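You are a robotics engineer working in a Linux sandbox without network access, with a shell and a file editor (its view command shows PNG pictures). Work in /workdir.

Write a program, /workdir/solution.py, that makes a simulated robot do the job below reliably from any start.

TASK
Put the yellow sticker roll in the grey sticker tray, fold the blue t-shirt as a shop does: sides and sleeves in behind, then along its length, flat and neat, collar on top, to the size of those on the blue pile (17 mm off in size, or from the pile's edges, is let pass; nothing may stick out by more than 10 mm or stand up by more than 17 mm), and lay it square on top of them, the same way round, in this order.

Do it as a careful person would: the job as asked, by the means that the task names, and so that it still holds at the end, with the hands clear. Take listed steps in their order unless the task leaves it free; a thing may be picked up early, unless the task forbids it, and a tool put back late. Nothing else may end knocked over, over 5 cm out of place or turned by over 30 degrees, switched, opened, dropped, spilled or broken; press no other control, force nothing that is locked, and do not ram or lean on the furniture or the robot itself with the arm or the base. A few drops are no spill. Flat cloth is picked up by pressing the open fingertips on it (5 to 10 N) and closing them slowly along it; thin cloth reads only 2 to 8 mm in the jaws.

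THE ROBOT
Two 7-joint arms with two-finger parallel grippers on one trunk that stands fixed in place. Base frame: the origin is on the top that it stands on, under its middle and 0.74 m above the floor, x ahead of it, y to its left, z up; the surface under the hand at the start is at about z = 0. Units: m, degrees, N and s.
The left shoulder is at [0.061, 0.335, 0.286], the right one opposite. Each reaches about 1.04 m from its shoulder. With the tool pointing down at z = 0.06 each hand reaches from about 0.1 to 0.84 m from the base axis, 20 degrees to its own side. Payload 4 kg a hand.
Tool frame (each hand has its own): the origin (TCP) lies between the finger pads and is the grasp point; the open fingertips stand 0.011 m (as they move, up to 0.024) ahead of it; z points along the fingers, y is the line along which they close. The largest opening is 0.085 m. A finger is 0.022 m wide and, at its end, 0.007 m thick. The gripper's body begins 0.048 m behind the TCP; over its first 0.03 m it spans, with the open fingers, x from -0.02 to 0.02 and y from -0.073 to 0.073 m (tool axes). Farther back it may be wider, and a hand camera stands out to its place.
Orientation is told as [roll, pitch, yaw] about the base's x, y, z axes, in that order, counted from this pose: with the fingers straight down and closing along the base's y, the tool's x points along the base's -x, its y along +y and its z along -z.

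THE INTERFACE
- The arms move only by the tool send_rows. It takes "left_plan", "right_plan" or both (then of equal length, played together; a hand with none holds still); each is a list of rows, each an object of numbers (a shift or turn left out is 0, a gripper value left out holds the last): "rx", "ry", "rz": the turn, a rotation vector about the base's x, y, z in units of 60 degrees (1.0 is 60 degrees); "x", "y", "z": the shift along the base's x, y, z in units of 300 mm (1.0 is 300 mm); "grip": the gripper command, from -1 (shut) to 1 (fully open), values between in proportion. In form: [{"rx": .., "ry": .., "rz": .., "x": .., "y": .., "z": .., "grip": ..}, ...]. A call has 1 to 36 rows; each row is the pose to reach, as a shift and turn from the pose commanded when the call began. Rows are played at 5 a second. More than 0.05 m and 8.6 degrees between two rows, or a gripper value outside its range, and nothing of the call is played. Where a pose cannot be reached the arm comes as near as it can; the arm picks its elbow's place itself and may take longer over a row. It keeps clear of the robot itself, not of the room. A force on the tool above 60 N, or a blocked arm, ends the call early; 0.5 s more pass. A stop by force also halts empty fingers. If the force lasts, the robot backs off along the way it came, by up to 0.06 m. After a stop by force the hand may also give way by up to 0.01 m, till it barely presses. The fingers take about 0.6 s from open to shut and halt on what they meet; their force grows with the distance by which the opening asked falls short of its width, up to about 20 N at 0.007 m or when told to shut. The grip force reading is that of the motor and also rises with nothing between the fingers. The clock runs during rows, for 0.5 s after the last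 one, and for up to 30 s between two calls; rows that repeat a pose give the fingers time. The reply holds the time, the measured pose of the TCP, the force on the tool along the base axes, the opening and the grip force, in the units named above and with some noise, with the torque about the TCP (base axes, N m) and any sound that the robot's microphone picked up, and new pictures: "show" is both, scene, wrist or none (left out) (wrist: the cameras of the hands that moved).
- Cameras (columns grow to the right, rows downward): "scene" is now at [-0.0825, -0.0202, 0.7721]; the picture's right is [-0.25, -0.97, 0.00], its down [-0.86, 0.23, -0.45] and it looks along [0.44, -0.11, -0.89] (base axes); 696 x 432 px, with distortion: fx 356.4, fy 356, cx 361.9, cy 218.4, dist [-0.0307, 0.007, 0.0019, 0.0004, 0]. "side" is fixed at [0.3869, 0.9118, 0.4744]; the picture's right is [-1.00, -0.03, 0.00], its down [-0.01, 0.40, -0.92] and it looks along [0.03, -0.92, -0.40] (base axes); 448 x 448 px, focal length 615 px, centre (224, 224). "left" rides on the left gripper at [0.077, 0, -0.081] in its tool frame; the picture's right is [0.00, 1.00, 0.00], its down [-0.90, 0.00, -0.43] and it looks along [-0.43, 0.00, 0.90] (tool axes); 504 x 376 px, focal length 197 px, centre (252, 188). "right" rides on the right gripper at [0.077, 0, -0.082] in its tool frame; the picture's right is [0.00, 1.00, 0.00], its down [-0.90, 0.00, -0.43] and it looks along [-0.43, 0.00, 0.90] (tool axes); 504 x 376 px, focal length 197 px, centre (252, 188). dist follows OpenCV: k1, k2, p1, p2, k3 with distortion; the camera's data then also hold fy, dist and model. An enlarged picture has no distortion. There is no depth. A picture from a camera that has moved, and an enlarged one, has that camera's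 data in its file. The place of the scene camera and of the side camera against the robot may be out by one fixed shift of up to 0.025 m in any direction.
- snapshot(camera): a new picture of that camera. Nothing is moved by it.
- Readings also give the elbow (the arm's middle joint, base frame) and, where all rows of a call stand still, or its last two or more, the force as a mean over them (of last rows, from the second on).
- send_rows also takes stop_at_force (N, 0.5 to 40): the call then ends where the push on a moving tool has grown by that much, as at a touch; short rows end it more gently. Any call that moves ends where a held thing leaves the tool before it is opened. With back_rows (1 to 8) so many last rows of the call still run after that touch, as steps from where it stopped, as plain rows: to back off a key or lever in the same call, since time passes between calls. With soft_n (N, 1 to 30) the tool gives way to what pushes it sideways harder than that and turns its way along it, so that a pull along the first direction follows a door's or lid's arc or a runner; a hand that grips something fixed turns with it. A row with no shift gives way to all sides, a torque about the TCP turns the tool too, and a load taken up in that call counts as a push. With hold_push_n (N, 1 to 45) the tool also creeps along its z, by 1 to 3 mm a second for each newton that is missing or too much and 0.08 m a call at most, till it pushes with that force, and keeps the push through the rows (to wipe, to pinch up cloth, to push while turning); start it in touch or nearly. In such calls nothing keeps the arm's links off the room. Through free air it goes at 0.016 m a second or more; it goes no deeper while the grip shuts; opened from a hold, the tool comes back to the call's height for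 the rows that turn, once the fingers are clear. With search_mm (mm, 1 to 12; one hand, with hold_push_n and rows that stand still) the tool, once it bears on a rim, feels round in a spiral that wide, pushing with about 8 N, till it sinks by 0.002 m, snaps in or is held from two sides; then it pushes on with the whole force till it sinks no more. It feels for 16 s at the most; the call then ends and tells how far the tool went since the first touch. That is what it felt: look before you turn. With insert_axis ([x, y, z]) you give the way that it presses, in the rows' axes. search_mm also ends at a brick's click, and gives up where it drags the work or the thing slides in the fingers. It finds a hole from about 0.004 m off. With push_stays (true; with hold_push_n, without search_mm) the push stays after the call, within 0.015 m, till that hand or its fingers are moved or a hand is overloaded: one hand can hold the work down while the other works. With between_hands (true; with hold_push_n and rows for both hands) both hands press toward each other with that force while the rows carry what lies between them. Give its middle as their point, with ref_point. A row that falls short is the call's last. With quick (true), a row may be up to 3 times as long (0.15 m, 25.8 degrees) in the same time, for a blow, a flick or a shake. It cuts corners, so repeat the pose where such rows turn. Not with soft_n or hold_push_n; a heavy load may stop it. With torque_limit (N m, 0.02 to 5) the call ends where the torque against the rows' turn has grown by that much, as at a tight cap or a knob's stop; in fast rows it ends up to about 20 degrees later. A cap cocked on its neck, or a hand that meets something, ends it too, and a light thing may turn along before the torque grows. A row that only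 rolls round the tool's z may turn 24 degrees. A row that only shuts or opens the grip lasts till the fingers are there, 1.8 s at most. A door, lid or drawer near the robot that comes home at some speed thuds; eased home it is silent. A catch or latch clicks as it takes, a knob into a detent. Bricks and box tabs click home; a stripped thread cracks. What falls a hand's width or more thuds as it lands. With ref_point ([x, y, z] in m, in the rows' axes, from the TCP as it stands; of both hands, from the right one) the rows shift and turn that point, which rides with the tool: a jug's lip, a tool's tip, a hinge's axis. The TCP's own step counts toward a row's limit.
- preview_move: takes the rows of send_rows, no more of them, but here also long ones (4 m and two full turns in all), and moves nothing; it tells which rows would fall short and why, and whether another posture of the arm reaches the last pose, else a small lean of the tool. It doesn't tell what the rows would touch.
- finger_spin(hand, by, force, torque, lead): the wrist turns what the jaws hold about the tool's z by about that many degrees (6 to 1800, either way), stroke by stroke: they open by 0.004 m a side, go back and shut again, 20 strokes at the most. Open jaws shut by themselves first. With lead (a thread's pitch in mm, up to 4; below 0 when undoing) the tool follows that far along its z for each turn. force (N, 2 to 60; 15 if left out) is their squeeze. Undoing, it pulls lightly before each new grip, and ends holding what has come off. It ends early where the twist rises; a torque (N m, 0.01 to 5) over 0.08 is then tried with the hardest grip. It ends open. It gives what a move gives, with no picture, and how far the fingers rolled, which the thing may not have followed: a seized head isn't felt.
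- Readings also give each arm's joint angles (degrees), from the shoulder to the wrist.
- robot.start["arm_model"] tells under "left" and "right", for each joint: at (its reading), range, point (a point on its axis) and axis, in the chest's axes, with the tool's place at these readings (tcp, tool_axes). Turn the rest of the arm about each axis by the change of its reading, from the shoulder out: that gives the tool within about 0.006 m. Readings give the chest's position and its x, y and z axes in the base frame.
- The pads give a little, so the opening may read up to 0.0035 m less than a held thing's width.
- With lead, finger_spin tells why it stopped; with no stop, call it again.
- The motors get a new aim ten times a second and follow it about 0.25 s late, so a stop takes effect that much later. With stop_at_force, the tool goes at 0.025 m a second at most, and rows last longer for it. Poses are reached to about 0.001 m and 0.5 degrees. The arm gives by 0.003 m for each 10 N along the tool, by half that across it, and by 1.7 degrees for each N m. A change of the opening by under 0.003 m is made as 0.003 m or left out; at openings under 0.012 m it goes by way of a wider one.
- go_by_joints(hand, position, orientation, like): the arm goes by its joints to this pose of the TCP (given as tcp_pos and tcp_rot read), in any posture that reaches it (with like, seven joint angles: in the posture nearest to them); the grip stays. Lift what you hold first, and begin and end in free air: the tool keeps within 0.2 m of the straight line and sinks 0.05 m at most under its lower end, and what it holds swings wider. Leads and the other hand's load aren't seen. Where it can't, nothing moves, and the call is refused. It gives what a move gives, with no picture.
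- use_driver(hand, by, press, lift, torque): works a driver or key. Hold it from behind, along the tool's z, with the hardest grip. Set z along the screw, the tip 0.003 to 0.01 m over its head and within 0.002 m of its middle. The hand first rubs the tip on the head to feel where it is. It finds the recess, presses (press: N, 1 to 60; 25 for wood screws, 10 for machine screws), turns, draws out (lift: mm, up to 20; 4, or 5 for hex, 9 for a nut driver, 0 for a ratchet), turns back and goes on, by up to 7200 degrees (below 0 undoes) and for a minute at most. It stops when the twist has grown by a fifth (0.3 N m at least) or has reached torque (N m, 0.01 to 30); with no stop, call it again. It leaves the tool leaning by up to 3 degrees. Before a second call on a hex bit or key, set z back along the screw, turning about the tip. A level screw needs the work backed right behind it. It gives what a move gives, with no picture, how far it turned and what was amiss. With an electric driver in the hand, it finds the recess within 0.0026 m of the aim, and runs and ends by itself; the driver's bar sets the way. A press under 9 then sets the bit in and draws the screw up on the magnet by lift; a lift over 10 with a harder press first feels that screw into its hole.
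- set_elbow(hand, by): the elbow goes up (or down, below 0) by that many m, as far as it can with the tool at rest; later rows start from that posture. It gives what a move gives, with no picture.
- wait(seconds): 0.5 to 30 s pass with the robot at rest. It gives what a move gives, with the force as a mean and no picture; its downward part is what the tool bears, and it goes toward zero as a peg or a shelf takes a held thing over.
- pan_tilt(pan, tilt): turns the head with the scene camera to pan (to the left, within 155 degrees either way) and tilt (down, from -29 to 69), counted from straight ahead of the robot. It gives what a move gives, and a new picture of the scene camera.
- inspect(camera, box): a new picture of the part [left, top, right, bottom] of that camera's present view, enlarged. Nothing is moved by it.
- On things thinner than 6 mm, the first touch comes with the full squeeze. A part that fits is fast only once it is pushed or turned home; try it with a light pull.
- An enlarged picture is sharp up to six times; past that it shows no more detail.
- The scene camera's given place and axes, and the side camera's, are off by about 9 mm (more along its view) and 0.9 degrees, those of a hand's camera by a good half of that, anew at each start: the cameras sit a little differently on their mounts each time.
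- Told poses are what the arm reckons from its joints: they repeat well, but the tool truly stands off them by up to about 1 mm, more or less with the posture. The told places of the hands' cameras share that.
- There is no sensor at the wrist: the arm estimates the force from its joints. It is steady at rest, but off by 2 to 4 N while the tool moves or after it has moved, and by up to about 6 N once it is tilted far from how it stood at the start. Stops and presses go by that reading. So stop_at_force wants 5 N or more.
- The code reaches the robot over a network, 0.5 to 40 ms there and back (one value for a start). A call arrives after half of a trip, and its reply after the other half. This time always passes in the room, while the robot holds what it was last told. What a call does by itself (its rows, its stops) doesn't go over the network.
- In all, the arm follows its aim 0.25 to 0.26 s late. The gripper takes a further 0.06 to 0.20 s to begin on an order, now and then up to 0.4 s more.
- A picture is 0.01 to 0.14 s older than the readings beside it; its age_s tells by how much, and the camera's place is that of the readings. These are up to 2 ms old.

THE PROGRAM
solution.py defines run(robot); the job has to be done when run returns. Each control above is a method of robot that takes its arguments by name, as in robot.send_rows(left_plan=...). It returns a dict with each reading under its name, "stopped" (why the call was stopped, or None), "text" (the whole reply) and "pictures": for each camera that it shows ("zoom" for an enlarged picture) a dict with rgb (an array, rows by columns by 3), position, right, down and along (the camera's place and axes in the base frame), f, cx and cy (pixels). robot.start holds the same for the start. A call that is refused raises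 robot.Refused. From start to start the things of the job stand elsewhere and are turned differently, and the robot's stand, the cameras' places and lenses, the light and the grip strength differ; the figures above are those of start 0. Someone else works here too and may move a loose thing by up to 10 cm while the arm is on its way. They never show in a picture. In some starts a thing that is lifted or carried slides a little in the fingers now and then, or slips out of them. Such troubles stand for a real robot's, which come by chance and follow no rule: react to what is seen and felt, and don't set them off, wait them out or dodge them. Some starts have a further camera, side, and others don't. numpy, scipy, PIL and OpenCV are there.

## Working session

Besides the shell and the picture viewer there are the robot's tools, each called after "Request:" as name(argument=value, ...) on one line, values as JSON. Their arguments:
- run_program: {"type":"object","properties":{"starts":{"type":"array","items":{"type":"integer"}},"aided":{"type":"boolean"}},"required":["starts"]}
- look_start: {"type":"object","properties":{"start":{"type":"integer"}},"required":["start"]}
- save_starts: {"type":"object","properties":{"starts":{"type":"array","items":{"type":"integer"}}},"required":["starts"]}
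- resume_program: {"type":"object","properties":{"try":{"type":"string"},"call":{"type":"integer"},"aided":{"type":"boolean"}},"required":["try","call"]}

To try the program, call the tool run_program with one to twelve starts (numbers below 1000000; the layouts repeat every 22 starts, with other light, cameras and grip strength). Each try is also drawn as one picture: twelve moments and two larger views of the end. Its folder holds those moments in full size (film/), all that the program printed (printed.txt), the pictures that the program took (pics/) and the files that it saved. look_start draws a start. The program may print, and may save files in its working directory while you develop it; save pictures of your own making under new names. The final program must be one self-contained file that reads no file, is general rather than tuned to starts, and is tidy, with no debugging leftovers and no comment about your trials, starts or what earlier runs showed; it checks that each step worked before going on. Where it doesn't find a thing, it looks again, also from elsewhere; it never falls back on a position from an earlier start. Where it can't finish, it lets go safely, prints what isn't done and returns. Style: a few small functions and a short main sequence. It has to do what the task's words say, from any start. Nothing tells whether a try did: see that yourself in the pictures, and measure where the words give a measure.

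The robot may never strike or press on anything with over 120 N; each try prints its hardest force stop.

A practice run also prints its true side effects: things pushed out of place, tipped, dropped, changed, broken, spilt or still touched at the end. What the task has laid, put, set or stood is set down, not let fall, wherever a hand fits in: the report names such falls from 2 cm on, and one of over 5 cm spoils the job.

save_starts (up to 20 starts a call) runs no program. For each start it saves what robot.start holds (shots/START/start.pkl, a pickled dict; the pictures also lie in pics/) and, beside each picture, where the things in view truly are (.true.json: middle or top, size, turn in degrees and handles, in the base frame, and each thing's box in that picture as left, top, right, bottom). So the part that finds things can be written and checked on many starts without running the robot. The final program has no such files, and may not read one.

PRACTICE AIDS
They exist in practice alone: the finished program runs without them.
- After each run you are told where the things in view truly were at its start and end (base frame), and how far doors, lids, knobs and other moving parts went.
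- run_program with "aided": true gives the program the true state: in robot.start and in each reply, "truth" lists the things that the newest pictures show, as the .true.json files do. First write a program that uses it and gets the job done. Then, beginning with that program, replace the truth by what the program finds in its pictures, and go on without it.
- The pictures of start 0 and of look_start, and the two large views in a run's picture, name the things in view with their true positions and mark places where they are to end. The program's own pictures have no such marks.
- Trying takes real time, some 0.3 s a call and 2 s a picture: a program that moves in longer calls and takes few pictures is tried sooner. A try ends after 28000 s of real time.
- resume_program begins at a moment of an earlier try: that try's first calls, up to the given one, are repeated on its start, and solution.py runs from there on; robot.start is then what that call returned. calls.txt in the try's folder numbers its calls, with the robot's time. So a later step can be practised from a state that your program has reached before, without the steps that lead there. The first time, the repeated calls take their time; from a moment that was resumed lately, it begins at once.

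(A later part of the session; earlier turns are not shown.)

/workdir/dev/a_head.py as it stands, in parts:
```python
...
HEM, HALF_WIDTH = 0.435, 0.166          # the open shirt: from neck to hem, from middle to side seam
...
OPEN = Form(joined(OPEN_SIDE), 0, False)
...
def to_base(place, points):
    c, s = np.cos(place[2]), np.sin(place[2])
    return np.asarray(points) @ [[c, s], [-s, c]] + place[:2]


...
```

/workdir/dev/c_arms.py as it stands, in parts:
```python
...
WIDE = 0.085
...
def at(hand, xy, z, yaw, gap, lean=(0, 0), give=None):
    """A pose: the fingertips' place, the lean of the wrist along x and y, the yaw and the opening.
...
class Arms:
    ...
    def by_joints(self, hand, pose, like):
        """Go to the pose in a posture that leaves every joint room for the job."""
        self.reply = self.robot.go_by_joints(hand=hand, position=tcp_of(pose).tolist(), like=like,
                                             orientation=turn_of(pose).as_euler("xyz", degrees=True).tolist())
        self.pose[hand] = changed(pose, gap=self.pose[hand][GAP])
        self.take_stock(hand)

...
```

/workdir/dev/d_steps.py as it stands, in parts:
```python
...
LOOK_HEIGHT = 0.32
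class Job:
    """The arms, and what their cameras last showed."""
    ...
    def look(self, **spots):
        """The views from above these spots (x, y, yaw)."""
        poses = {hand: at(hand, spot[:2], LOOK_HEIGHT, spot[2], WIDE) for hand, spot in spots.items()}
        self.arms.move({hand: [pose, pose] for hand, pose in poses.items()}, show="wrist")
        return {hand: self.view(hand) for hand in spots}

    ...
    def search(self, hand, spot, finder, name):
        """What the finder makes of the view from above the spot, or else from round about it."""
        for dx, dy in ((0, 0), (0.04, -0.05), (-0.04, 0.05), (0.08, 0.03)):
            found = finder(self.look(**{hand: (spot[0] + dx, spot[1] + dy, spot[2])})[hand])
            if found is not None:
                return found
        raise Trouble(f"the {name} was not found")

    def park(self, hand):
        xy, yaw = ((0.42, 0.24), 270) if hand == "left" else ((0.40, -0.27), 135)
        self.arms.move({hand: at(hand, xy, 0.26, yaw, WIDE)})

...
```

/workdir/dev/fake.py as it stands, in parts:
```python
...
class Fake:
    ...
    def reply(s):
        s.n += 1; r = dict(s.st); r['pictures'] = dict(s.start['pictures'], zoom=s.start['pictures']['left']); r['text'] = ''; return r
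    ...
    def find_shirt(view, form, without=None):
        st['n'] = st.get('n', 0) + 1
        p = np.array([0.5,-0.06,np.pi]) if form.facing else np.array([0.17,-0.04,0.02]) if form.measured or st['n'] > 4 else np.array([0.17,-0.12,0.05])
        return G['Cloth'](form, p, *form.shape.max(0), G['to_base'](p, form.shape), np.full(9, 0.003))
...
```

```bash
cd /workdir; cat dev/z_dev.py; cat dev/build.sh; cat dev/mk.sh; cat dev/sm.py; cat dev/fin.py
```

```text
# ---- dev add-on
import json, functools, builtins, time, traceback, pickle
_log = open("log.txt", "w"); _print = builtins.print
def log(*a): _print(*a, file=_log, flush=True)
def print(*a): _print(*a); log(*a)
_L = {0:(0.186,-0.1),1:(0.169,-0.143),2:(0.16,-0.137),3:(0.159,-0.167),4:(0.139,-0.145),5:(0.175,-0.122),6:(0.111,-0.159),7:(0.178,-0.169),8:(0.187,-0.179),9:(0.166,-0.19),10:(0.128,-0.175),11:(0.203,-0.175)}
r3 = lambda x, n=3: np.round(np.asarray(x, float), n).tolist()
mm = lambda x: str(np.round(1000*np.asarray(x)).astype(int).tolist()).replace(" ", "")
class Spy:
    def __init__(s, robot): s.r, s.start, s.Refused, s.n = robot, robot.start, robot.Refused, 0
    def __getattr__(s, name):
        def call(**k):
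            tr = vars(s).get("trace", 0) and name == "send_rows" and "show" not in k
            if tr: k["show"] = "scene"
            L = getattr(s.r, name)(**k); s.n += 1; s.last = L
            if tr: shirt_truth(L)
            if "right_elbow" in L: s.elbow = min(getattr(s, "elbow", (0, 0)) if "elbow" in vars(s) else (0, 0), (round(L["right_elbow"][1], 3), s.n))
            if name not in ("inspect", "snapshot"):
                log(s.n, "t=%.1f" % L["time"], *["%s %s F=%s w=%.4f J=%s" % (h[0], r3(L[h+"_tcp_pos"]), r3(L[h+"_ft_force"],0), L[h+"_gripper_width"], [int(j) for j in L[h+"_joint angles"]]) for h in SIDE if h+"_plan" in k or k.get("hand") == h])
                for l in L["text"].split("\n"):
                    if "out of reach" in l or l.startswith("stopped") or "sound" in l: log("  !!", l[:200])
            return L
        return call
def shirt_truth(reply):
    for t in reply.get("truth") or []:
        if t["name"] == "blue t-shirt": log("  TRUTH", "top", t["top_z"], "neck", mm(t["neck"]), "corners", mm(t["corners"]), "hem", mm(t["own_corners"][:2]))
def closeup(job, hand, xy, z, r):
    v = job.view(hand); q = v.to_pixels(np.array(xy) + np.array([[1,1],[1,-1],[-1,1],[-1,-1]])*r, z)
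    job.arms.robot.inspect(camera=hand, box=[max(0,int(q[:,0].min())), max(0,int(q[:,1].min())), min(504,int(q[:,0].max())), min(376,int(q[:,1].max()))])
def traced(f):
    def g(*a, **k):
        log(">>", f.__name__, *[x for x in a if isinstance(x, str)]); return f(*a, **k)
    return g
for _n in "survey roll_to_tray fold_left fold_right fold_length spin lay_on_pile pat_flat".split(): globals()[_n] = functools.wraps(globals()[_n])(traced(globals()[_n]))
_see = Job.see_shirt
def _see2(job, *forms):
    try: _see(job, *forms)
    finally:
        c = job.shirt; shape = c.form.shape; name = [k for k in "OPEN HALF_FOLDED STRIP PACKET SPUN".split() if globals()[k] is c.form][0]
        log("  SEEN", name, mm(c.place[:2]), round(np.degrees(c.place[2]),1), r3([c.length, c.half_width, np.percentile(c.misfit, 98)],4)); shirt_truth(job.arms.reply)
        if c.form in () or name in ("STRIP", "SPUN"): closeup(job, "right", to_base(c.place, (shape.min(0)+shape.max(0))/2), 0, (shape.max(0)-shape.min(0))/2+0.025)
Job.see_shirt = _see2
_over = overhang
def overhang(*a):
    r = _over(*a); log("  OVERHANG", mm(r)); return r
_lay = lay_on_pile
def lay_on_pile(job):
    job.arms.robot.trace = globals().get("TRACE", 0); _lay(job); job.arms.robot.trace = 0; shirt_truth(job.arms.robot.snapshot(camera="scene"))
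def profile(job, back=True):
    c = to_base(job.pile, (0.1, 0)); arms = job.arms
    p = np.array([c[0], c[1] - 0.16, 0.10, 0, -55, 90, 0.0])
    arms.move({"right": [changed(p, up=0.12, gap=0.085, lean=(0, 30)), changed(p, gap=0.085), changed(p, gap=0.085)]}, show="wrist")
    v = job.view("right"); q = np.vstack([v.to_pixels(c + np.array([[1,1],[1,-1],[-1,1],[-1,-1]]) * [0.13, 0.1], z) for z in (0, 0.09)])
    arms.robot.inspect(camera="right", box=[max(0,int(q[:,0].min())), max(0,int(q[:,1].min())), min(504,int(q[:,0].max())), min(376,int(q[:,1].max()))])
    if back: arms.lift(["right"], 0.1); job.park("right")
def resume(job):
    vars(job).update(pickle.load(open("/workdir/runs/%s/job.pkl" % FROM[0], "rb")))
    for h in SIDE: job.arms.pose[h][YAW] = 180 + (job.arms.pose[h][YAW]) % 360 - 180
    if "exp" in globals(): return exp(job)
    job.shirt = Cloth(None, np.array(FROM[2]), 0, 0, None, 0); job.see_shirt(globals()[FROM[3]])
    import inspect as I
    src = open("/workdir/dev/d_steps.py").read().split("def work(job):")[1].split("def run(")[0].strip().split("\n")
    k = [i for i, l in enumerate(src) if FROM[1] in l][0]
    exec("\n".join(l.strip() for l in src[k:]), globals(), {"job": job})
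def run(robot):
    T0 = time.time(); spy = Spy(robot); job = Job(spy)
    necks = [t["neck"][:2] for t in robot.start.get("truth") or [] if "neck" in t]
    if necks and "VAR" in globals() and robot.start["time"] < 1:
        k = min(_L, key=lambda k: np.linalg.norm(np.array(_L[k]) - necks[0])); globals().update(VAR.get(k, {})); log("variant", VAR.get(k))
    try:
        if robot.start["time"] > 1: resume(job)
        else: work(job)
    except Trouble as t: print("Not done:", t); withdraw(job.arms)
    except Exception: log(traceback.format_exc()); print("CRASH", traceback.format_exc()[-200:])
    pickle.dump({k: v for k, v in vars(job).items() if k not in ("arms", "shirt")}, open("job.pkl", "wb"))
    try:
        shirt_truth(job.arms.reply); log("  PILE", r3(job.pile), r3(job.pile_top)); closeup(job, "left", to_base(job.pile, (0.1, 0)), 0.05, 0.15)
        log("  ELBOW", spy.elbow)
        for t in job.arms.reply.get("truth") or []:
            if t["name"] == "folded blue t-shirt": log("  PILETRUE", json.dumps(t))
        if globals().get("PROFILE"): profile(job)
    except Exception as e: log("end", repr(e))
    log("real", round(time.time() - T0))
#!/bin/bash
cd /workdir/dev; echo "${1:-VAR={\}}" > var.py; ./mk.sh a_head.py b_see.py c_arms.py d_steps.py var.py z_dev.py
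#!/bin/bash
cd /workdir/dev; cat "$@" > /workdir/solution.py; python3 -m py_compile /workdir/solution.py && echo ok; date
#!/usr/bin/env python3
# summary of a batch: final geometry in the true pile's frame
import sys,glob,re,json,numpy as np
for d in sorted(glob.glob(f'/workdir/runs/{sys.argv[1]}_start*'),key=lambda d:int(d.split('start')[-1])):
    T=open(d+'/log.txt').read(); L=T.split('\n'); name=d.split('start')[-1]
    var=re.search(r'variant (.*)',T); var=var.group(1) if var and var.group(1)!='None' else ''
    msg=[l for l in L if l.startswith(('Not done','The ','CRASH','  !!')) and 'as much as was asked' not in l]
    seen=[l.split() for l in L if 'SEEN' in l]
    def truth(l):
        m=re.match(r'\s*TRUTH top (\S+) neck (\S+) corners (\S+) hem (\S+)',l); return [np.array(json.loads(g)) for g in m.groups()]
    out=''
    P=[json.loads(l.split('PILETRUE')[1]) for l in L if 'PILETRUE' in l]; P=[p for p in P if p['centre'][2]>0.02]
    tr=[l for l in L if 'TRUTH' in l]
    if P and tr and '>> pat_flat' in T:
        a=np.radians(P[0]['yaw']-90); R=np.array([[np.cos(a),-np.sin(a)],[np.sin(a),np.cos(a)]]); c=np.array(P[0]['centre'][:2])*1000
        top,neck,cor,hem=truth(tr[-1]); own=lambda p:(np.atleast_2d(p)[:,:2]-c)@R+[99.5,0]
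        n,k,h=own(neck)[0],own(cor),own(hem); near=k[k[:,0]<100]; far=k[k[:,0]>100]; near=near[np.argsort(near[:,1])]; far=far[np.argsort(far[:,1])]
        I=lambda x:str(np.round(x).astype(int).tolist()).replace(' ','')
        pre=[truth(l)[0] for l in T.split('>> pat_flat')[0].split('\n') if 'TRUTH' in l][-1]
        pe=re.search(r'PILE (\[.*\]) (\S+)',T); pl=np.array(json.loads(pe.group(1)))
        out=f"top {pre*1000:.0f}>{top*1000:.0f} neck {I(n)} near {I(near)} far {I(far)} hem {I(h[:,0])} | pileerr {I(own(pl[:2]*1000)[0])} {np.degrees(pl[2]-a):.1f}"
    o=re.search(r'OVERHANG (\S+)',T); e=re.search(r'ELBOW (.*)',T)
    sp=[l for l in L if 'SEEN SPUN' in l]; st=[l for l in L if 'SEEN STRIP' in l]
    print(name,var,out,'over',o and o.group(1),'| spun',sp and ' '.join(sp[-1].split()[3:]),'elb',e and e.group(1))
    for m in msg: print('     ',m[:170])
#!/usr/bin/env python3
# fin.py run cols starts... : top view (and profile) of the end
import cv2,glob,numpy as np,sys,json,os
run,cols=sys.argv[1],int(sys.argv[2]); ims=[]; prof=os.environ.get('P')
for s in sys.argv[3:] or sorted((d.split('start')[-1] for d in glob.glob(f'/workdir/runs/{run}_start*')),key=int):
    fs=sorted(glob.glob(f'/workdir/runs/{run}_start{s}/pics/*zoom.png'))
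    low=[f for f in fs if json.load(open(f[:-4]+'.json'))['position'][2]<0.2]; top=[f for f in fs if f not in low][-1]
    if prof:
        if not low: continue
        im=cv2.rotate(cv2.imread(low[-1]),cv2.ROTATE_180); h,w=im.shape[:2]; im=cv2.resize(im[int(h*.25):int(h*.75),int(w*.05):int(w*.95)],(520,216),interpolation=cv2.INTER_AREA)
    else:
        im=cv2.imread(top); h,w=im.shape[:2]; im=cv2.resize(im[int(h*.08):int(h*.96),int(w*.12):int(w*.86)],(380,340),interpolation=cv2.INTER_AREA)
    cv2.putText(im,str(s),(5,20),0,0.7,(0,255,255),2); ims.append(im)
while len(ims)%cols: ims.append(np.zeros_like(ims[0]))
cv2.imwrite('/workdir/pics/'+('p' if prof else 'm')+'.png',np.vstack([np.hstack(ims[i:i+cols]) for i in range(0,len(ims),cols)]))
```

```bash
cd /workdir; python3 dev/sm.py 023; grep -v "^[0-9]* t=" runs/023_start74/log.txt | cut -c1-230 | tail -60
```

```text
66 {'PAT_SLEEVES': 0} top 76>68 neck [3,1] near [[8,-90],[0,93]] far [[211,-85],[200,101]] hem [20,5] | pileerr [2,6] -0.2 over [-3,-4,-2,2] | spun 172.4 [0.2193, 0.0932, 0.0052] elb (-0.317, 6)
      The t-shirt: the fingers are empty; trying again.
67  top 79>78 neck [-3,0] near [[7,-87],[2,91]] far [[204,-90],[200,94]] hem [7,6] | pileerr [0,4] -0.6 over [-1,-5,-6,-1] | spun 174.4 [0.2256, 0.0933, 0.0042] elb (-0.319, 6)
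68  top 75>72 neck [-7,-1] near [[3,-90],[5,103]] far [[200,-89],[206,88]] hem [-2,3] | pileerr [1,5] -0.2 over [5,-8,-3,5] | spun 174.7 [0.2285, 0.091, 0.0058] elb (-0.319, 6)
        !! stopped in row 2 (left hand): the held thing left the tool; the commanded pose is now the measured one
69 {'DROP': 0.04} top 75>69 neck [1,0] near [[15,-95],[4,92]] far [[211,-84],[200,99]] hem [13,10] | pileerr [3,2] 0.3 over [-1,-2,-3,2] | spun 175.8 [0.2286, 0.0923, 0.0027] elb (-0.332, 30)
70 {'DROP': 0.04} top 75>70 neck [7,0] near [[7,-94],[5,95]] far [[205,-90],[206,98]] hem [9,10] | pileerr [-1,3] 0.0 over [-7,-1,-1,0] | spun 175.1 [0.2232, 0.0937, 0.0028] elb (-0.332, 30)
71  top 72>70 neck [-1,2] near [[2,-93],[2,100]] far [[204,-87],[201,100]] hem [4,9] | pileerr [0,6] 0.3 over [-1,-6,-1,2] | spun 173.8 [0.2245, 0.0954, 0.0044] elb (-0.318, 6)
        !! stopped in row 2 (left hand): the held thing left the tool; the commanded pose is now the measured one
72  top 73>71 neck [-1,-1] near [[16,-100],[4,90]] far [[214,-85],[202,101]] hem [16,11] | pileerr [0,2] 0.2 over [-1,0,3,7] | spun 174.9 [0.2259, 0.0927, 0.0035] elb (-0.341, 30)
73 {'FOLD_AT': 0.231} top 75>72 neck [-2,-4] near [[7,-88],[3,85]] far [[208,-87],[206,96]] hem [17,14] | pileerr [3,2] 0.0 over [-1,0,-2,2] | spun 175.8 [0.2318, 0.0924, 0.0031] elb (-0.33, 30)
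        !! stopped in row 2 (left hand): the held thing left the tool; the commanded pose is now the measured one
74 {'FOLD_AT': 0.231} top 75>70 neck [27,8] near [[21,-97],[21,93]] far [[218,-94],[227,90]] hem [21,25] | pileerr [7,3] -1.1 over [-12,13,4,1] | spun 175.6 [0.2201, 0.0946, 0.0043] elb (-0.324, 30)
75 {'PAT_SLEEVES': 0} top 76>72 neck [15,3] near [[4,-90],[9,101]] far [[209,-85],[215,91]] hem [2,10] | pileerr [2,3] -0.3 over [-12,1,-4,4] | spun 174.2 [0.2255, 0.0916, 0.0085] elb (-0.341, 56)
        !! stopped in row 2 (left hand): the held thing left the tool; the commanded pose is now the measured one
76  top 74>68 neck [12,-1] near [[8,-96],[6,95]] far [[214,-89],[204,98]] hem [8,8] | pileerr [0,3] -0.3 over [-9,2,1,1] | spun 174.3 [0.2241, 0.0939, 0.0031] elb (-0.364, 1)
77 {'PAT_SLEEVES': 0} top 78>73 neck [-3,-3] near [[-2,-93],[7,96]] far [[199,-91],[203,91]] hem [-1,11] | pileerr [1,2] 0.1 over [-1,-6,2,0] | spun 174.3 [0.2281, 0.0943, 0.0037] elb (-0.338, 1)
        !! stopped in row 14 (right hand): the arm was blocked (upper arm on something outside); the commanded pose is now the measured one
variant {'FOLD_AT': 0.231}
>> survey
>> roll_to_tray
  !! stopped in row 9 (left hand): the force on the tool changed by as much as was asked; the commanded pose now lies on the row's line, as far along as the tool got
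  SEEN OPEN [186,-176] -4.6 [0.435, 0.263, 0.0013]
  TRUTH top 0.008 neck [187,-179,2] corners [[257,-436,3],[609,-374,2],[631,-42,2],[291,67,3]] hem [[631,-42,2],[609,-374,2]]
>> fold_left
  SEEN HALF_FOLDED [190,-170] -4.9 [0.435, 0.0945, 0.0023]
  TRUTH top 0.023 neck [190,-174,2] corners [[260,-432,2],[611,-370,2],[628,-115,11],[205,-84,6]] hem [[616,-177,16],[611,-370,2]]
>> fold_right
  SEEN HALF_FOLDED [176,-31] -0.1 [0.435, 0.0945, 0.0033]
  TRUTH top 0.021 neck [178,-36,2] corners [[184,55,6],[269,-287,2],[612,-194,2],[606,59,11]] hem [[598,-4,16],[612,-194,2]]
  SEEN STRIP [180,-36] -0.0 [0.4305, 0.0934, 0.0052]
  TRUTH top 0.037 neck [180,-41,2] corners [[185,50,6],[184,-123,7],[613,-125,2],[609,58,11]] hem [[602,-5,16],[609,-70,17]]
>> fold_length
  !! stopped in row 5 (right hand): the force on the tool changed by as much as was asked; the commanded pose now lies on the row's line, as far along as the tool got
  !! stopped in row 5 (right hand): the force on the tool changed by as much as was asked; the commanded pose now lies on the row's line, as far along as the tool got
  SEEN PACKET [186,-36] 0.9 [0.2195, 0.0976, 0.0072]
  TRUTH top 0.04 neck [186,-41,2] corners [[191,50,5],[190,-123,5],[399,-131,7],[396,58,30]] hem [[210,0,14],[209,-74,18]]
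>> spin
  SEEN SPUN [505,-65] 175.6 [0.2201, 0.0946, 0.0043]
  TRUTH top 0.039 neck [509,-62,2] corners [[292,-143,30],[496,-153,5],[510,20,6],[302,42,7]] hem [[482,-103,7],[487,-29,14]]
>> lay_on_pile
  TRUTH top 0.075 neck [424,238,51] corners [[411,320,56],[425,134,54],[619,147,68],[615,337,53]] hem [[422,187,52],[418,267,51]]
>> pat_flat
  !! stopped in row 3 (left hand): the force on the tool changed by as much as was asked; the commanded pose now lies on the row's line, as far along as the tool got
  !! stopped in row 3 (left hand): the force on the tool changed by as much as was asked; the commanded pose now lies on the row's line, as far along as the tool got
  !! stopped in row 3 (left hand): the force on the tool changed by as much as was asked; the commanded pose now lies on the row's line, as far along as the tool got
  !! stopped in row 3 (left hand): the force on the tool changed by as much as was asked; the commanded pose now lies on the row's line, as far along as the tool got
  !! stopped in row 3 (left hand): the force on the tool changed by as much as was asked; the commanded pose now lies on the row's line, as far along as the tool got
  !! stopped in row 3 (left hand): the force on the tool changed by as much as was asked; the commanded pose now lies on the row's line, as far along as the tool got
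  OVERHANG [-12,13,4,1]
  TRUTH top 0.07 neck [424,237,50] corners [[412,321,55],[425,132,53],[622,149,41],[618,333,47]] hem [[422,186,52],[420,268,51]]
  PILE [0.404, 0.231, 0.05] 0.032
  ELBOW (-0.324, 30)
  PILETRUE {"name": "folded blue t-shirt", "centre": [0.497, 0.234, 0.031], "size": [0.189, 0.229, 0.021], "yaw": 94.0, "tilt": 0, "foot_top_z": [0.021, 0.042]}
  PILETRUE {"name": "folded blue t-shirt", "centre": [0.495, 0.24, 0.01], "size": [0.189, 0.229, 0.021], "yaw": 91.0, "tilt": 0, "foot_top_z": [-0.002, 0.022]}
real 1113
```

```bash
cd /workdir; python3 dev/fin.py 023 4 73 74 75 76 67 68 69 70; for s in 66 67 68 69 70 71 72 73 74 75 76 77; do echo $s $(grep "  PILE " runs/023_start$s/log.txt) $(grep "SEEN OPEN" -A1 runs/023_start$s/log.txt | head -2 | cut -c1-48); done; ls runs/023_start74/pics | tail -30 | tr '\n' ' '
```

```text
66 PILE [0.415, 0.242, 0.083] 0.04 SEEN OPEN [185,-98] -0.4 [0.435, 0.263, 0.0013 TRUTH top 0.008 neck [186,-100,2] corners [[27
67 PILE [0.35, 0.272, 0.129] 0.041 SEEN OPEN [168,-143] 2.3 [0.435, 0.263, 0.0014 TRUTH top 0.008 neck [169,-143,2] corners [[24
68 PILE [0.406, 0.283, 0.066] 0.044 SEEN OPEN [160,-139] 1.3 [0.435, 0.263, 0.0012 TRUTH top 0.01 neck [160,-137,2] corners [[243
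69 PILE [0.41, 0.206, 0.093] 0.046 SEEN OPEN [160,-170] -2.7 [0.435, 0.263, 0.001 TRUTH top 0.01 neck [159,-167,2] corners [[235
70 PILE [0.369, 0.293, -0.017] 0.041 SEEN OPEN [138,-145] 0.0 [0.435, 0.263, 0.0012 TRUTH top 0.008 neck [139,-145,2] corners [[22
71 PILE [0.405, 0.262, -0.03] 0.039 SEEN OPEN [177,-122] -5.0 [0.435, 0.263, 0.001 TRUTH top 0.008 neck [175,-122,2] corners [[23
72 PILE [0.367, 0.207, 0.038] 0.041 SEEN OPEN [112,-160] 5.4 [0.435, 0.263, 0.0014 TRUTH top 0.008 neck [111,-159,2] corners [[17
73 PILE [0.398, 0.212, -0.174] 0.042 SEEN OPEN [179,-170] -6.4 [0.435, 0.263, 0.001 TRUTH top 0.008 neck [178,-169,2] corners [[23
74 PILE [0.404, 0.231, 0.05] 0.032 SEEN OPEN [186,-176] -4.6 [0.435, 0.263, 0.001 TRUTH top 0.008 neck [187,-179,2] corners [[25
75 PILE [0.407, 0.213, 0.151] 0.045 SEEN OPEN [167,-193] 3.3 [0.435, 0.263, 0.0012 TRUTH top 0.008 neck [166,-190,2] corners [[24
76 PILE [0.417, 0.22, -0.005] 0.04 SEEN OPEN [128,-175] 1.2 [0.435, 0.263, 0.0011 TRUTH top 0.008 neck [128,-175,2] corners [[21
77 PILE [0.399, 0.181, 0.141] 0.044 SEEN OPEN [204,-178] 0.5 [0.435, 0.263, 0.0014 TRUTH top 0.008 neck [203,-175,2] corners [[28
026_left.json 026_left.png 029_right.json 029_right.png 041_right.json 041_right.png 050_right.json 050_right.png 062_right.json 062_right.png 064_zoom.json 064_zoom.png 082_right.json 082_right.png 090_right.json 090_right.png 091_zoom.json 091_zoom.png 092_left.json 092_left.png 105_scene.json 105_scene.png 126_left.json 126_left.png 127_zoom.json 127_zoom.png 128_right.json 128_right.png 129_zoom.json 129_zoom.png 
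```

View /workdir/pics/m.png

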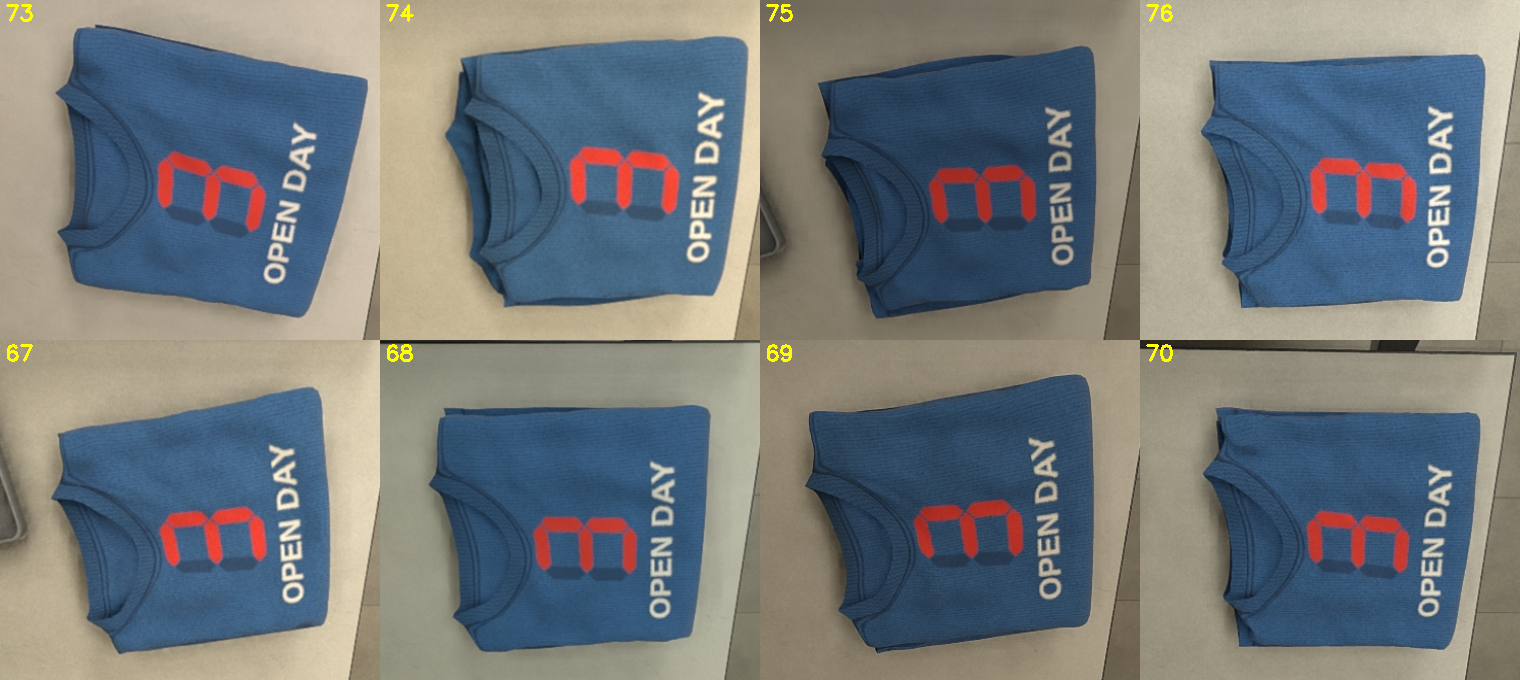

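```bash
cd /workdir; cat > dev/e11.py <<'EOF'

import pickle
def run(robot):
    job = Job(robot); out = {}
    def keep(name, views):
        for h, v in views.items(): out[name + "_" + h] = v.picture
        out["truth_" + name] = job.arms.reply.get("truth")
    job.arms.by_joints("left", at("left", (0.42, 0.22), LOOK_HEIGHT, 180, WIDE), [10, 15, 0, 82, 0, 83, -10])
    job.arms.by_joints("right", at("right", (0.42, -0.15), LOOK_HEIGHT, 180, WIDE), [25, 18, 0, 80, 0, 82, -25])
    shirt = job.search("right", (0.42, -0.15, 180), lambda view: find_shirt(view, OPEN), "t-shirt")
    out["guess"] = shirt.place; out["outline"] = shirt.outline
    x, y = to_base(shirt.place, (HEM / 2, 0))
    keep("a", job.look(left=(0.42, 0.2, 180), right=(x + 0.04, y, 180)))
    keep("b", job.look(left=(0.40, 0.2, 270), right=(x, y - 0.03, 90)))
    job.park("right")
    keep("c", job.look(left=(x, y + 0.14, 270)))
    keep("d", job.look(left=(x + 0.04, y + 0.14, 180)))
    keep("e", job.look(left=(0.52, 0.2, 180)))
    keep("f", job.look(left=(0.49, 0.19, 270)))
    out["start"] = robot.start["truth"]
    pickle.dump(out, open("views.pkl", "wb"))
EOF
dev/mk.sh a_head.py b_see.py c_arms.py d_steps.py e11.py; cat dev/fake.py
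```

```text
ok
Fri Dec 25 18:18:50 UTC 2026
#!/usr/bin/env python3
"""dry run of solution.py against a kinematics-free mock: catches code errors and over-long rows"""
import sys, os, pickle, json, runpy, numpy as np
from scipy.spatial.transform import Rotation as Rot
class Refused(Exception): pass
class Fake:
    Refused = Refused
    def __init__(s, k):
        s.start = pickle.load(open(f'/workdir/shots/{k}/start.pkl','rb'))
        s.start['truth'] = json.load(open(f'/workdir/shots/{k}/pics/000_scene.true.json'))['things']
        s.start.setdefault('stopped', None); s.st = dict(s.start); s.n = 0; s.st['time'] = 0
    def reply(s):
        s.n += 1; r = dict(s.st); r['pictures'] = dict(s.start['pictures'], zoom=s.start['pictures']['left']); r['text'] = ''; return r
    def send_rows(s, left_plan=None, right_plan=None, **kw):
        if left_plan and right_plan: assert len(left_plan) == len(right_plan)
        for h, plan in (('left', left_plan), ('right', right_plan)):
            if plan is None: continue
            assert 1 <= len(plan) <= 36; json.dumps(plan)
            p0, r0 = np.zeros(3), Rot.identity()
            for row in plan:
                p = 0.3*np.array([row.get(k,0) for k in 'xyz']); r = Rot.from_rotvec(60*np.array([row.get('r'+k,0) for k in 'xyz']), degrees=True)
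                d = (r*r0.inv()).as_rotvec(degrees=True); lim = 24 if np.linalg.norm(d[:2]) < 0.01 and np.linalg.norm(p-p0) < 1e-6 else 8.6
                assert np.linalg.norm(p-p0) <= 0.05 and np.linalg.norm(d) <= lim, (h, np.linalg.norm(p-p0), d); p0, r0 = p, r
                if 'grip' in row: s.st[h+'_gripper_width'] = max(0.05 if s.st['time'] < 45 and s.st[h+'_gripper_width'] > 0.045 else 0.006, (row['grip']+1)/2*0.085)
            s.st[h+'_tcp_pos'] = list(s.st[h+'_tcp_pos'] + p)
            s.st[h+'_tcp_rot'] = list((r*Rot.from_euler('xyz', s.st[h+'_tcp_rot'], degrees=True)).as_euler('xyz', degrees=True))
        s.st['time'] += 0.5 + 0.2*len(left_plan or right_plan)
        return s.reply()
    def go_by_joints(s, hand, position, orientation, like=None):
        s.st[hand+'_tcp_pos'], s.st[hand+'_tcp_rot'] = position, orientation; return s.reply()
    def __getattr__(s, name):
        if name in ('inspect','snapshot'): return lambda **k: {'pictures': s.reply()['pictures'], 'text': '', 'stopped': None, 'time': 0}
        if name in ('wait','pan_tilt','set_elbow','preview_move'): return lambda **k: s.reply()
def patch(G, F):
    st = {'roll': 0}
    def find_shirt(view, form, without=None):
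        st['n'] = st.get('n', 0) + 1
        p = np.array([0.5,-0.06,np.pi]) if form.facing else np.array([0.17,-0.04,0.02]) if form.measured or st['n'] > 4 else np.array([0.17,-0.12,0.05])
        return G['Cloth'](form, p, *form.shape.max(0), G['to_base'](p, form.shape), np.full(9, 0.003))
    def find_roll(*a):
        st['roll'] += 1; return np.array([0.53,0.25,0.054]) if st['roll'] < 3 else np.array([0.2,0.25,0.012])
    G.update(find_shirt=find_shirt, find_roll=find_roll, find_tray=lambda v: np.array([0.2,0.25,1.]), find_pile=lambda *a: (np.array([0.41,0.28,0.05]), 0.042),
             overhang=lambda *a: np.zeros(4), find_far_edge=lambda *a: 0.62, calibrate=lambda v, p: ({h: np.zeros(6) for h in ('left','right')}, p, 0.0004))
os.makedirs('/tmp/fake', exist_ok=True); os.chdir('/tmp/fake')
for k in sys.argv[1:] or ['0']:
    F = Fake(k); G = runpy.run_path('/workdir/solution.py')['run'].__globals__ if 0 else {}; exec(open('/workdir/solution.py').read(), G); patch(G, F); G['run'](F); print('dry run', k, 'calls', F.n, 'time', round(F.st['time']))
```

```bash
cd /workdir; python3 dev/fake.py 0
```

```text
dry run 0 calls 10 time 16
```

Request:
run_program(starts=[66,67,68,69,70,71,72,73,74,75,76,77], aided=true)

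```text
start 66: the program ran to its end; ended at 35 s after 10 calls; force stops 0; side effects: none; picture: runs/024_start66/film.png
truly, at the start (base frame, m): yellow sticker roll middle [0.539, 0.252, 0.054], turned 94.0 degrees; day tray top [0.266, 0.289, 0.004], turned 103.0 degrees; blue t-shirt middle [0.389, -0.1, 0.002], its own corners (two of the hem, then the upper outer ends) [[0.62, 0.067, 0.002], [0.62, -0.266, 0.002], [0.274, -0.352, 0.003], [0.274, 0.152, 0.003]], the middle of its top edge [0.186, -0.1, 0.002], 100% lying open; folded blue t-shirt middle [0.513, 0.246, 0.031], turned 95.0 degrees; folded blue t-shirt middle [0.511, 0.251, 0.01], turned 93.0 degrees; grey sticker tray middle [0.266, 0.289, 0.011], turned 103.0 degrees; pliers middle [0.27, 0.588, 0.068], turned 170.0 degrees
truly, at the end (base frame, m): yellow sticker roll middle [0.539, 0.252, 0.054], turned 94.0 degrees; day tray top [0.266, 0.289, 0.004], turned 103.0 degrees; blue t-shirt middle [0.389, -0.1, 0.002], its own corners (two of the hem, then the upper outer ends) [[0.62, 0.067, 0.002], [0.62, -0.266, 0.002], [0.274, -0.352, 0.003], [0.274, 0.152, 0.003]], the middle of its top edge [0.186, -0.1, 0.002], 100% lying open; folded blue t-shirt middle [0.513, 0.246, 0.031], turned 95.0 degrees; folded blue t-shirt middle [0.511, 0.251, 0.01], turned 93.0 degrees; grey sticker tray middle [0.266, 0.289, 0.011], turned 103.0 degrees

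start 67: the program ran to its end; ended at 34 s after 10 calls; force stops 0; side effects: none; picture: runs/024_start67/film.png
truly, at the start (base frame, m): yellow sticker roll middle [0.475, 0.289, 0.054], turned 96.0 degrees; day tray top [0.227, 0.338, 0.004], turned 99.0 degrees; blue t-shirt middle [0.372, -0.134, 0.002], its own corners (two of the hem, then the upper outer ends) [[0.596, 0.042, 0.002], [0.61, -0.29, 0.002], [0.268, -0.391, 0.003], [0.246, 0.113, 0.003]], the middle of its top edge [0.169, -0.143, 0.002], 100% lying open; folded blue t-shirt middle [0.449, 0.281, 0.031], turned 98.0 degrees; folded blue t-shirt middle [0.447, 0.285, 0.01], turned 95.0 degrees; pliers middle [0.22, 0.588, 0.068], turned 170.0 degrees; grey sticker tray middle [0.227, 0.338, 0.011], turned 99.0 degrees
truly, at the end (base frame, m): yellow sticker roll middle [0.475, 0.289, 0.054], turned 96.0 degrees; day tray top [0.227, 0.338, 0.004], turned 99.0 degrees; blue t-shirt middle [0.372, -0.134, 0.002], its own corners (two of the hem, then the upper outer ends) [[0.596, 0.042, 0.002], [0.61, -0.29, 0.002], [0.268, -0.391, 0.003], [0.246, 0.113, 0.003]], the middle of its top edge [0.169, -0.143, 0.002], 100% lying open; folded blue t-shirt middle [0.449, 0.281, 0.031], turned 98.0 degrees; folded blue t-shirt middle [0.447, 0.285, 0.01], turned 95.0 degrees; grey sticker tray middle [0.227, 0.338, 0.011], turned 99.0 degrees

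start 68: the program ran to its end; ended at 33 s after 10 calls; force stops 0; side effects: none; picture: runs/024_start68/film.png
truly, at the start (base frame, m): yellow sticker roll middle [0.531, 0.292, 0.054], turned 93.0 degrees; day tray top [0.185, 0.23, 0.004], turned 97.0 degrees; blue t-shirt middle [0.363, -0.133, 0.002], its own corners (two of the hem, then the upper outer ends) [[0.591, 0.038, 0.002], [0.598, -0.295, 0.002], [0.253, -0.388, 0.003], [0.243, 0.117, 0.003]], the middle of its top edge [0.16, -0.137, 0.002], 100% lying open; folded blue t-shirt middle [0.505, 0.285, 0.031], turned 94.0 degrees; folded blue t-shirt middle [0.503, 0.292, 0.01], turned 91.0 degrees; pliers middle [0.27, 0.588, 0.068], turned 170.0 degrees; grey sticker tray middle [0.185, 0.23, 0.011], turned 97.0 degrees; steel parts dish middle [0.29, 0.74, 0.081], turned 90.0 degrees
truly, at the end (base frame, m): yellow sticker roll middle [0.531, 0.292, 0.054], turned 93.0 degrees; day tray top [0.185, 0.23, 0.004], turned 97.0 degrees; blue t-shirt middle [0.363, -0.133, 0.002], its own corners (two of the hem, then the upper outer ends) [[0.591, 0.038, 0.002], [0.598, -0.295, 0.002], [0.253, -0.388, 0.003], [0.243, 0.117, 0.003]], the middle of its top edge [0.16, -0.137, 0.002], 100% lying open; folded blue t-shirt middle [0.505, 0.285, 0.031], turned 94.0 degrees; folded blue t-shirt middle [0.503, 0.292, 0.01], turned 91.0 degrees; grey sticker tray middle [0.185, 0.23, 0.011], turned 97.0 degrees

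start 69: the program ran to its end; ended at 36 s after 10 calls; force stops 0; side effects: none; picture: runs/024_start69/film.png
truly, at the start (base frame, m): yellow sticker roll middle [0.532, 0.219, 0.054], turned 94.0 degrees; day tray top [0.222, 0.251, 0.004], turned 120.0 degrees; blue t-shirt middle [0.362, -0.177, 0.002], its own corners (two of the hem, then the upper outer ends) [[0.601, -0.021, 0.002], [0.585, -0.354, 0.002], [0.235, -0.423, 0.003], [0.259, 0.081, 0.003]], the middle of its top edge [0.159, -0.167, 0.002], 100% lying open; folded blue t-shirt middle [0.506, 0.212, 0.031], turned 95.0 degrees; folded blue t-shirt middle [0.504, 0.217, 0.01], turned 93.0 degrees; pliers middle [0.27, 0.538, 0.068], turned 170.0 degrees; grey sticker tray middle [0.222, 0.251, 0.011], turned 120.0 degrees
truly, at the end (base frame, m): yellow sticker roll middle [0.532, 0.219, 0.054], turned 94.0 degrees; day tray top [0.222, 0.251, 0.004], turned 120.0 degrees; blue t-shirt middle [0.362, -0.177, 0.002], its own corners (two of the hem, then the upper outer ends) [[0.601, -0.021, 0.002], [0.585, -0.354, 0.002], [0.235, -0.423, 0.003], [0.259, 0.081, 0.003]], the middle of its top edge [0.159, -0.167, 0.002], 100% lying open; folded blue t-shirt middle [0.506, 0.212, 0.031], turned 95.0 degrees; folded blue t-shirt middle [0.504, 0.217, 0.01], turned 93.0 degrees; grey sticker tray middle [0.222, 0.251, 0.011], turned 120.0 degrees

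start 70: the program ran to its end; ended at 33 s after 10 calls; force stops 0; side effects: none; picture: runs/024_start70/film.png
truly, at the start (base frame, m): yellow sticker roll middle [0.495, 0.292, 0.054], turned 88.0 degrees; day tray top [0.207, 0.333, 0.004], turned 68.0 degrees; blue t-shirt middle [0.342, -0.145, 0.002], its own corners (two of the hem, then the upper outer ends) [[0.573, 0.022, 0.002], [0.574, -0.311, 0.002], [0.228, -0.397, 0.003], [0.227, 0.107, 0.003]], the middle of its top edge [0.139, -0.145, 0.002], 100% lying open; folded blue t-shirt middle [0.469, 0.288, 0.031], turned 89.0 degrees; folded blue t-shirt middle [0.47, 0.298, 0.01], turned 87.0 degrees; pliers middle [0.22, 0.588, 0.068], turned 170.0 degrees; grey sticker tray middle [0.207, 0.333, 0.011], turned 68.0 degrees; steel parts dish middle [0.24, 0.74, 0.081], turned 90.0 degrees
truly, at the end (base frame, m): yellow sticker roll middle [0.495, 0.292, 0.054], turned 88.0 degrees; day tray top [0.207, 0.333, 0.004], turned 68.0 degrees; blue t-shirt middle [0.342, -0.145, 0.002], its own corners (two of the hem, then the upper outer ends) [[0.573, 0.022, 0.002], [0.574, -0.311, 0.002], [0.228, -0.397, 0.003], [0.227, 0.107, 0.003]], the middle of its top edge [0.139, -0.145, 0.002], 100% lying open; folded blue t-shirt middle [0.469, 0.288, 0.031], turned 89.0 degrees; folded blue t-shirt middle [0.47, 0.298, 0.01], turned 87.0 degrees

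start 71: the program ran to its end; ended at 34 s after 10 calls; force stops 0; side effects: none; picture: runs/024_start71/film.png
truly, at the start (base frame, m): yellow sticker roll middle [0.53, 0.257, 0.054], turned 87.0 degrees; day tray top [0.271, 0.249, 0.004], turned 77.0 degrees; blue t-shirt middle [0.377, -0.14, 0.002], its own corners (two of the hem, then the upper outer ends) [[0.623, 0.004, 0.002], [0.592, -0.327, 0.002], [0.239, -0.381, 0.003], [0.286, 0.122, 0.003]], the middle of its top edge [0.175, -0.122, 0.002], 100% lying open; folded blue t-shirt middle [0.504, 0.253, 0.031], turned 88.0 degrees; folded blue t-shirt middle [0.506, 0.264, 0.01], turned 86.0 degrees; grey sticker tray middle [0.271, 0.249, 0.011], turned 77.0 degrees; pliers middle [0.27, 0.588, 0.068], turned 170.0 degrees
truly, at the end (base frame, m): yellow sticker roll middle [0.53, 0.257, 0.054], turned 87.0 degrees; day tray top [0.271, 0.249, 0.004], turned 77.0 degrees; blue t-shirt middle [0.377, -0.14, 0.002], its own corners (two of the hem, then the upper outer ends) [[0.623, 0.004, 0.002], [0.592, -0.327, 0.002], [0.239, -0.381, 0.003], [0.286, 0.122, 0.003]], the middle of its top edge [0.175, -0.122, 0.002], 100% lying open; folded blue t-shirt middle [0.504, 0.253, 0.031], turned 88.0 degrees; folded blue t-shirt middle [0.506, 0.264, 0.01], turned 86.0 degrees; grey sticker tray middle [0.271, 0.249, 0.011], turned 77.0 degrees

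start 72: the program ran to its end; ended at 34 s after 10 calls; force stops 0; side effects: none; picture: runs/024_start72/film.png
truly, at the start (base frame, m): yellow sticker roll middle [0.493, 0.213, 0.054], turned 91.0 degrees; day tray top [0.238, 0.244, 0.004], turned 76.0 degrees; blue t-shirt middle [0.313, -0.141, 0.002], its own corners (two of the hem, then the upper outer ends) [[0.528, 0.046, 0.002], [0.559, -0.285, 0.002], [0.221, -0.402, 0.003], [0.176, 0.1, 0.003]], the middle of its top edge [0.111, -0.159, 0.002], 100% lying open; folded blue t-shirt middle [0.467, 0.208, 0.031], turned 92.0 degrees; folded blue t-shirt middle [0.468, 0.216, 0.01], turned 89.0 degrees; grey sticker tray middle [0.238, 0.244, 0.011], turned 76.0 degrees
truly, at the end (base frame, m): yellow sticker roll middle [0.493, 0.213, 0.054], turned 91.0 degrees; day tray top [0.238, 0.244, 0.004], turned 76.0 degrees; blue t-shirt middle [0.313, -0.141, 0.002], its own corners (two of the hem, then the upper outer ends) [[0.528, 0.046, 0.002], [0.559, -0.285, 0.002], [0.221, -0.402, 0.003], [0.176, 0.1, 0.003]], the middle of its top edge [0.111, -0.159, 0.002], 100% lying open; folded blue t-shirt middle [0.467, 0.208, 0.031], turned 92.0 degrees; folded blue t-shirt middle [0.468, 0.216, 0.01], turned 89.0 degrees; grey sticker tray middle [0.238, 0.244, 0.011], turned 76.0 degrees

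start 73: the program ran to its end; ended at 36 s after 10 calls; force stops 0; side effects: none; picture: runs/024_start73/film.png
truly, at the start (base frame, m): yellow sticker roll middle [0.52, 0.192, 0.054], turned 79.0 degrees; day tray top [0.176, 0.225, 0.004], turned 82.0 degrees; blue t-shirt middle [0.38, -0.191, 0.002], its own corners (two of the hem, then the upper outer ends) [[0.629, -0.052, 0.002], [0.591, -0.383, 0.002], [0.238, -0.429, 0.003], [0.294, 0.072, 0.003]], the middle of its top edge [0.178, -0.169, 0.002], 100% lying open; folded blue t-shirt middle [0.493, 0.193, 0.031], turned 80.0 degrees; folded blue t-shirt middle [0.496, 0.205, 0.01], turned 77.0 degrees; grey sticker tray middle [0.176, 0.225, 0.011], turned 82.0 degrees; pliers middle [0.27, 0.538, 0.068], turned 170.0 degrees
truly, at the end (base frame, m): yellow sticker roll middle [0.52, 0.192, 0.054], turned 79.0 degrees; day tray top [0.176, 0.225, 0.004], turned 82.0 degrees; blue t-shirt middle [0.38, -0.191, 0.002], its own corners (two of the hem, then the upper outer ends) [[0.629, -0.052, 0.002], [0.591, -0.383, 0.002], [0.238, -0.429, 0.003], [0.294, 0.072, 0.003]], the middle of its top edge [0.178, -0.169, 0.002], 100% lying open; folded blue t-shirt middle [0.493, 0.193, 0.031], turned 80.0 degrees; folded blue t-shirt middle [0.496, 0.205, 0.01], turned 77.0 degrees

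start 74: the program ran to its end; ended at 35 s after 10 calls; force stops 0; side effects: none; picture: runs/024_start74/film.png
truly, at the start (base frame, m): yellow sticker roll middle [0.523, 0.24, 0.054], turned 93.0 degrees; day tray top [0.195, 0.248, 0.004], turned 87.0 degrees; blue t-shirt middle [0.389, -0.192, 0.002], its own corners (two of the hem, then the upper outer ends) [[0.631, -0.042, 0.002], [0.609, -0.374, 0.002], [0.257, -0.436, 0.003], [0.291, 0.067, 0.003]], the middle of its top edge [0.187, -0.179, 0.002], 100% lying open; folded blue t-shirt middle [0.497, 0.234, 0.031], turned 94.0 degrees; folded blue t-shirt middle [0.496, 0.24, 0.01], turned 91.0 degrees; grey sticker tray middle [0.195, 0.248, 0.011], turned 87.0 degrees; pliers middle [0.27, 0.538, 0.068], turned 170.0 degrees
truly, at the end (base frame, m): yellow sticker roll middle [0.523, 0.24, 0.054], turned 93.0 degrees; day tray top [0.195, 0.248, 0.004], turned 87.0 degrees; blue t-shirt middle [0.389, -0.192, 0.002], its own corners (two of the hem, then the upper outer ends) [[0.631, -0.042, 0.002], [0.609, -0.374, 0.002], [0.257, -0.436, 0.003], [0.291, 0.067, 0.003]], the middle of its top edge [0.187, -0.179, 0.002], 100% lying open; folded blue t-shirt middle [0.497, 0.234, 0.031], turned 94.0 degrees; folded blue t-shirt middle [0.496, 0.24, 0.01], turned 91.0 degrees; grey sticker tray middle [0.195, 0.248, 0.011], turned 87.0 degrees

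start 75: the program ran to its end; ended at 36 s after 10 calls; force stops 0; side effects: none; picture: runs/024_start75/film.png
truly, at the start (base frame, m): yellow sticker roll middle [0.529, 0.233, 0.054], turned 97.0 degrees; day tray top [0.268, 0.228, 0.004], turned 106.0 degrees; blue t-shirt middle [0.369, -0.179, 0.002], its own corners (two of the hem, then the upper outer ends) [[0.591, 0.0, 0.002], [0.609, -0.333, 0.002], [0.268, -0.437, 0.003], [0.241, 0.067, 0.003]], the middle of its top edge [0.166, -0.19, 0.002], 100% lying open; folded blue t-shirt middle [0.504, 0.225, 0.031], turned 99.0 degrees; folded blue t-shirt middle [0.502, 0.228, 0.01], turned 96.0 degrees; grey sticker tray middle [0.268, 0.228, 0.011], turned 106.0 degrees
truly, at the end (base frame, m): yellow sticker roll middle [0.529, 0.233, 0.054], turned 97.0 degrees; day tray top [0.268, 0.228, 0.004], turned 106.0 degrees; blue t-shirt middle [0.369, -0.179, 0.002], its own corners (two of the hem, then the upper outer ends) [[0.591, 0.0, 0.002], [0.609, -0.333, 0.002], [0.268, -0.437, 0.003], [0.241, 0.067, 0.003]], the middle of its top edge [0.166, -0.19, 0.002], 100% lying open; folded blue t-shirt middle [0.504, 0.225, 0.031], turned 99.0 degrees; folded blue t-shirt middle [0.502, 0.228, 0.01], turned 96.0 degrees; grey sticker tray middle [0.268, 0.228, 0.011], turned 106.0 degrees

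start 76: the program ran to its end; ended at 36 s after 10 calls; force stops 0; side effects: none; picture: runs/024_start76/film.png
truly, at the start (base frame, m): yellow sticker roll middle [0.542, 0.221, 0.054], turned 88.0 degrees; day tray top [0.245, 0.208, 0.004], turned 88.0 degrees; blue t-shirt middle [0.331, -0.171, 0.002], its own corners (two of the hem, then the upper outer ends) [[0.559, 0.0, 0.002], [0.566, -0.332, 0.002], [0.222, -0.426, 0.003], [0.211, 0.079, 0.003]], the middle of its top edge [0.128, -0.175, 0.002], 100% lying open; folded blue t-shirt middle [0.516, 0.217, 0.031], turned 90.0 degrees; folded blue t-shirt middle [0.517, 0.226, 0.01], turned 87.0 degrees; grey sticker tray middle [0.245, 0.208, 0.011], turned 88.0 degrees; pliers middle [0.27, 0.538, 0.068], turned 170.0 degrees
truly, at the end (base frame, m): yellow sticker roll middle [0.542, 0.221, 0.054], turned 88.0 degrees; day tray top [0.245, 0.208, 0.004], turned 88.0 degrees; blue t-shirt middle [0.331, -0.171, 0.002], its own corners (two of the hem, then the upper outer ends) [[0.559, 0.0, 0.002], [0.566, -0.332, 0.002], [0.222, -0.426, 0.003], [0.211, 0.079, 0.003]], the middle of its top edge [0.128, -0.175, 0.002], 100% lying open; folded blue t-shirt middle [0.516, 0.217, 0.031], turned 90.0 degrees; folded blue t-shirt middle [0.517, 0.226, 0.01], turned 87.0 degrees; grey sticker tray middle [0.245, 0.208, 0.011], turned 88.0 degrees

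start 77: the program ran to its end; ended at 36 s after 10 calls; force stops 0; side effects: none; picture: runs/024_start77/film.png
truly, at the start (base frame, m): yellow sticker roll middle [0.522, 0.201, 0.054], turned 97.0 degrees; day tray top [0.216, 0.253, 0.004], turned 69.0 degrees; blue t-shirt middle [0.406, -0.174, 0.002], its own corners (two of the hem, then the upper outer ends) [[0.636, -0.006, 0.002], [0.639, -0.339, 0.002], [0.293, -0.427, 0.003], [0.289, 0.077, 0.003]], the middle of its top edge [0.203, -0.175, 0.002], 100% lying open; folded blue t-shirt middle [0.497, 0.193, 0.031], turned 98.0 degrees; folded blue t-shirt middle [0.495, 0.196, 0.01], turned 95.0 degrees; grey sticker tray middle [0.216, 0.253, 0.011], turned 69.0 degrees; pliers middle [0.27, 0.538, 0.068], turned 170.0 degrees
truly, at the end (base frame, m): yellow sticker roll middle [0.522, 0.201, 0.054], turned 97.0 degrees; day tray top [0.216, 0.253, 0.004], turned 69.0 degrees; blue t-shirt middle [0.406, -0.174, 0.002], its own corners (two of the hem, then the upper outer ends) [[0.636, -0.006, 0.002], [0.639, -0.339, 0.002], [0.293, -0.427, 0.003], [0.289, 0.077, 0.003]], the middle of its top edge [0.203, -0.175, 0.002], 100% lying open; folded blue t-shirt middle [0.497, 0.193, 0.031], turned 98.0 degrees; folded blue t-shirt middle [0.495, 0.196, 0.01], turned 95.0 degrees; grey sticker tray middle [0.216, 0.253, 0.011], turned 69.0 degrees
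```

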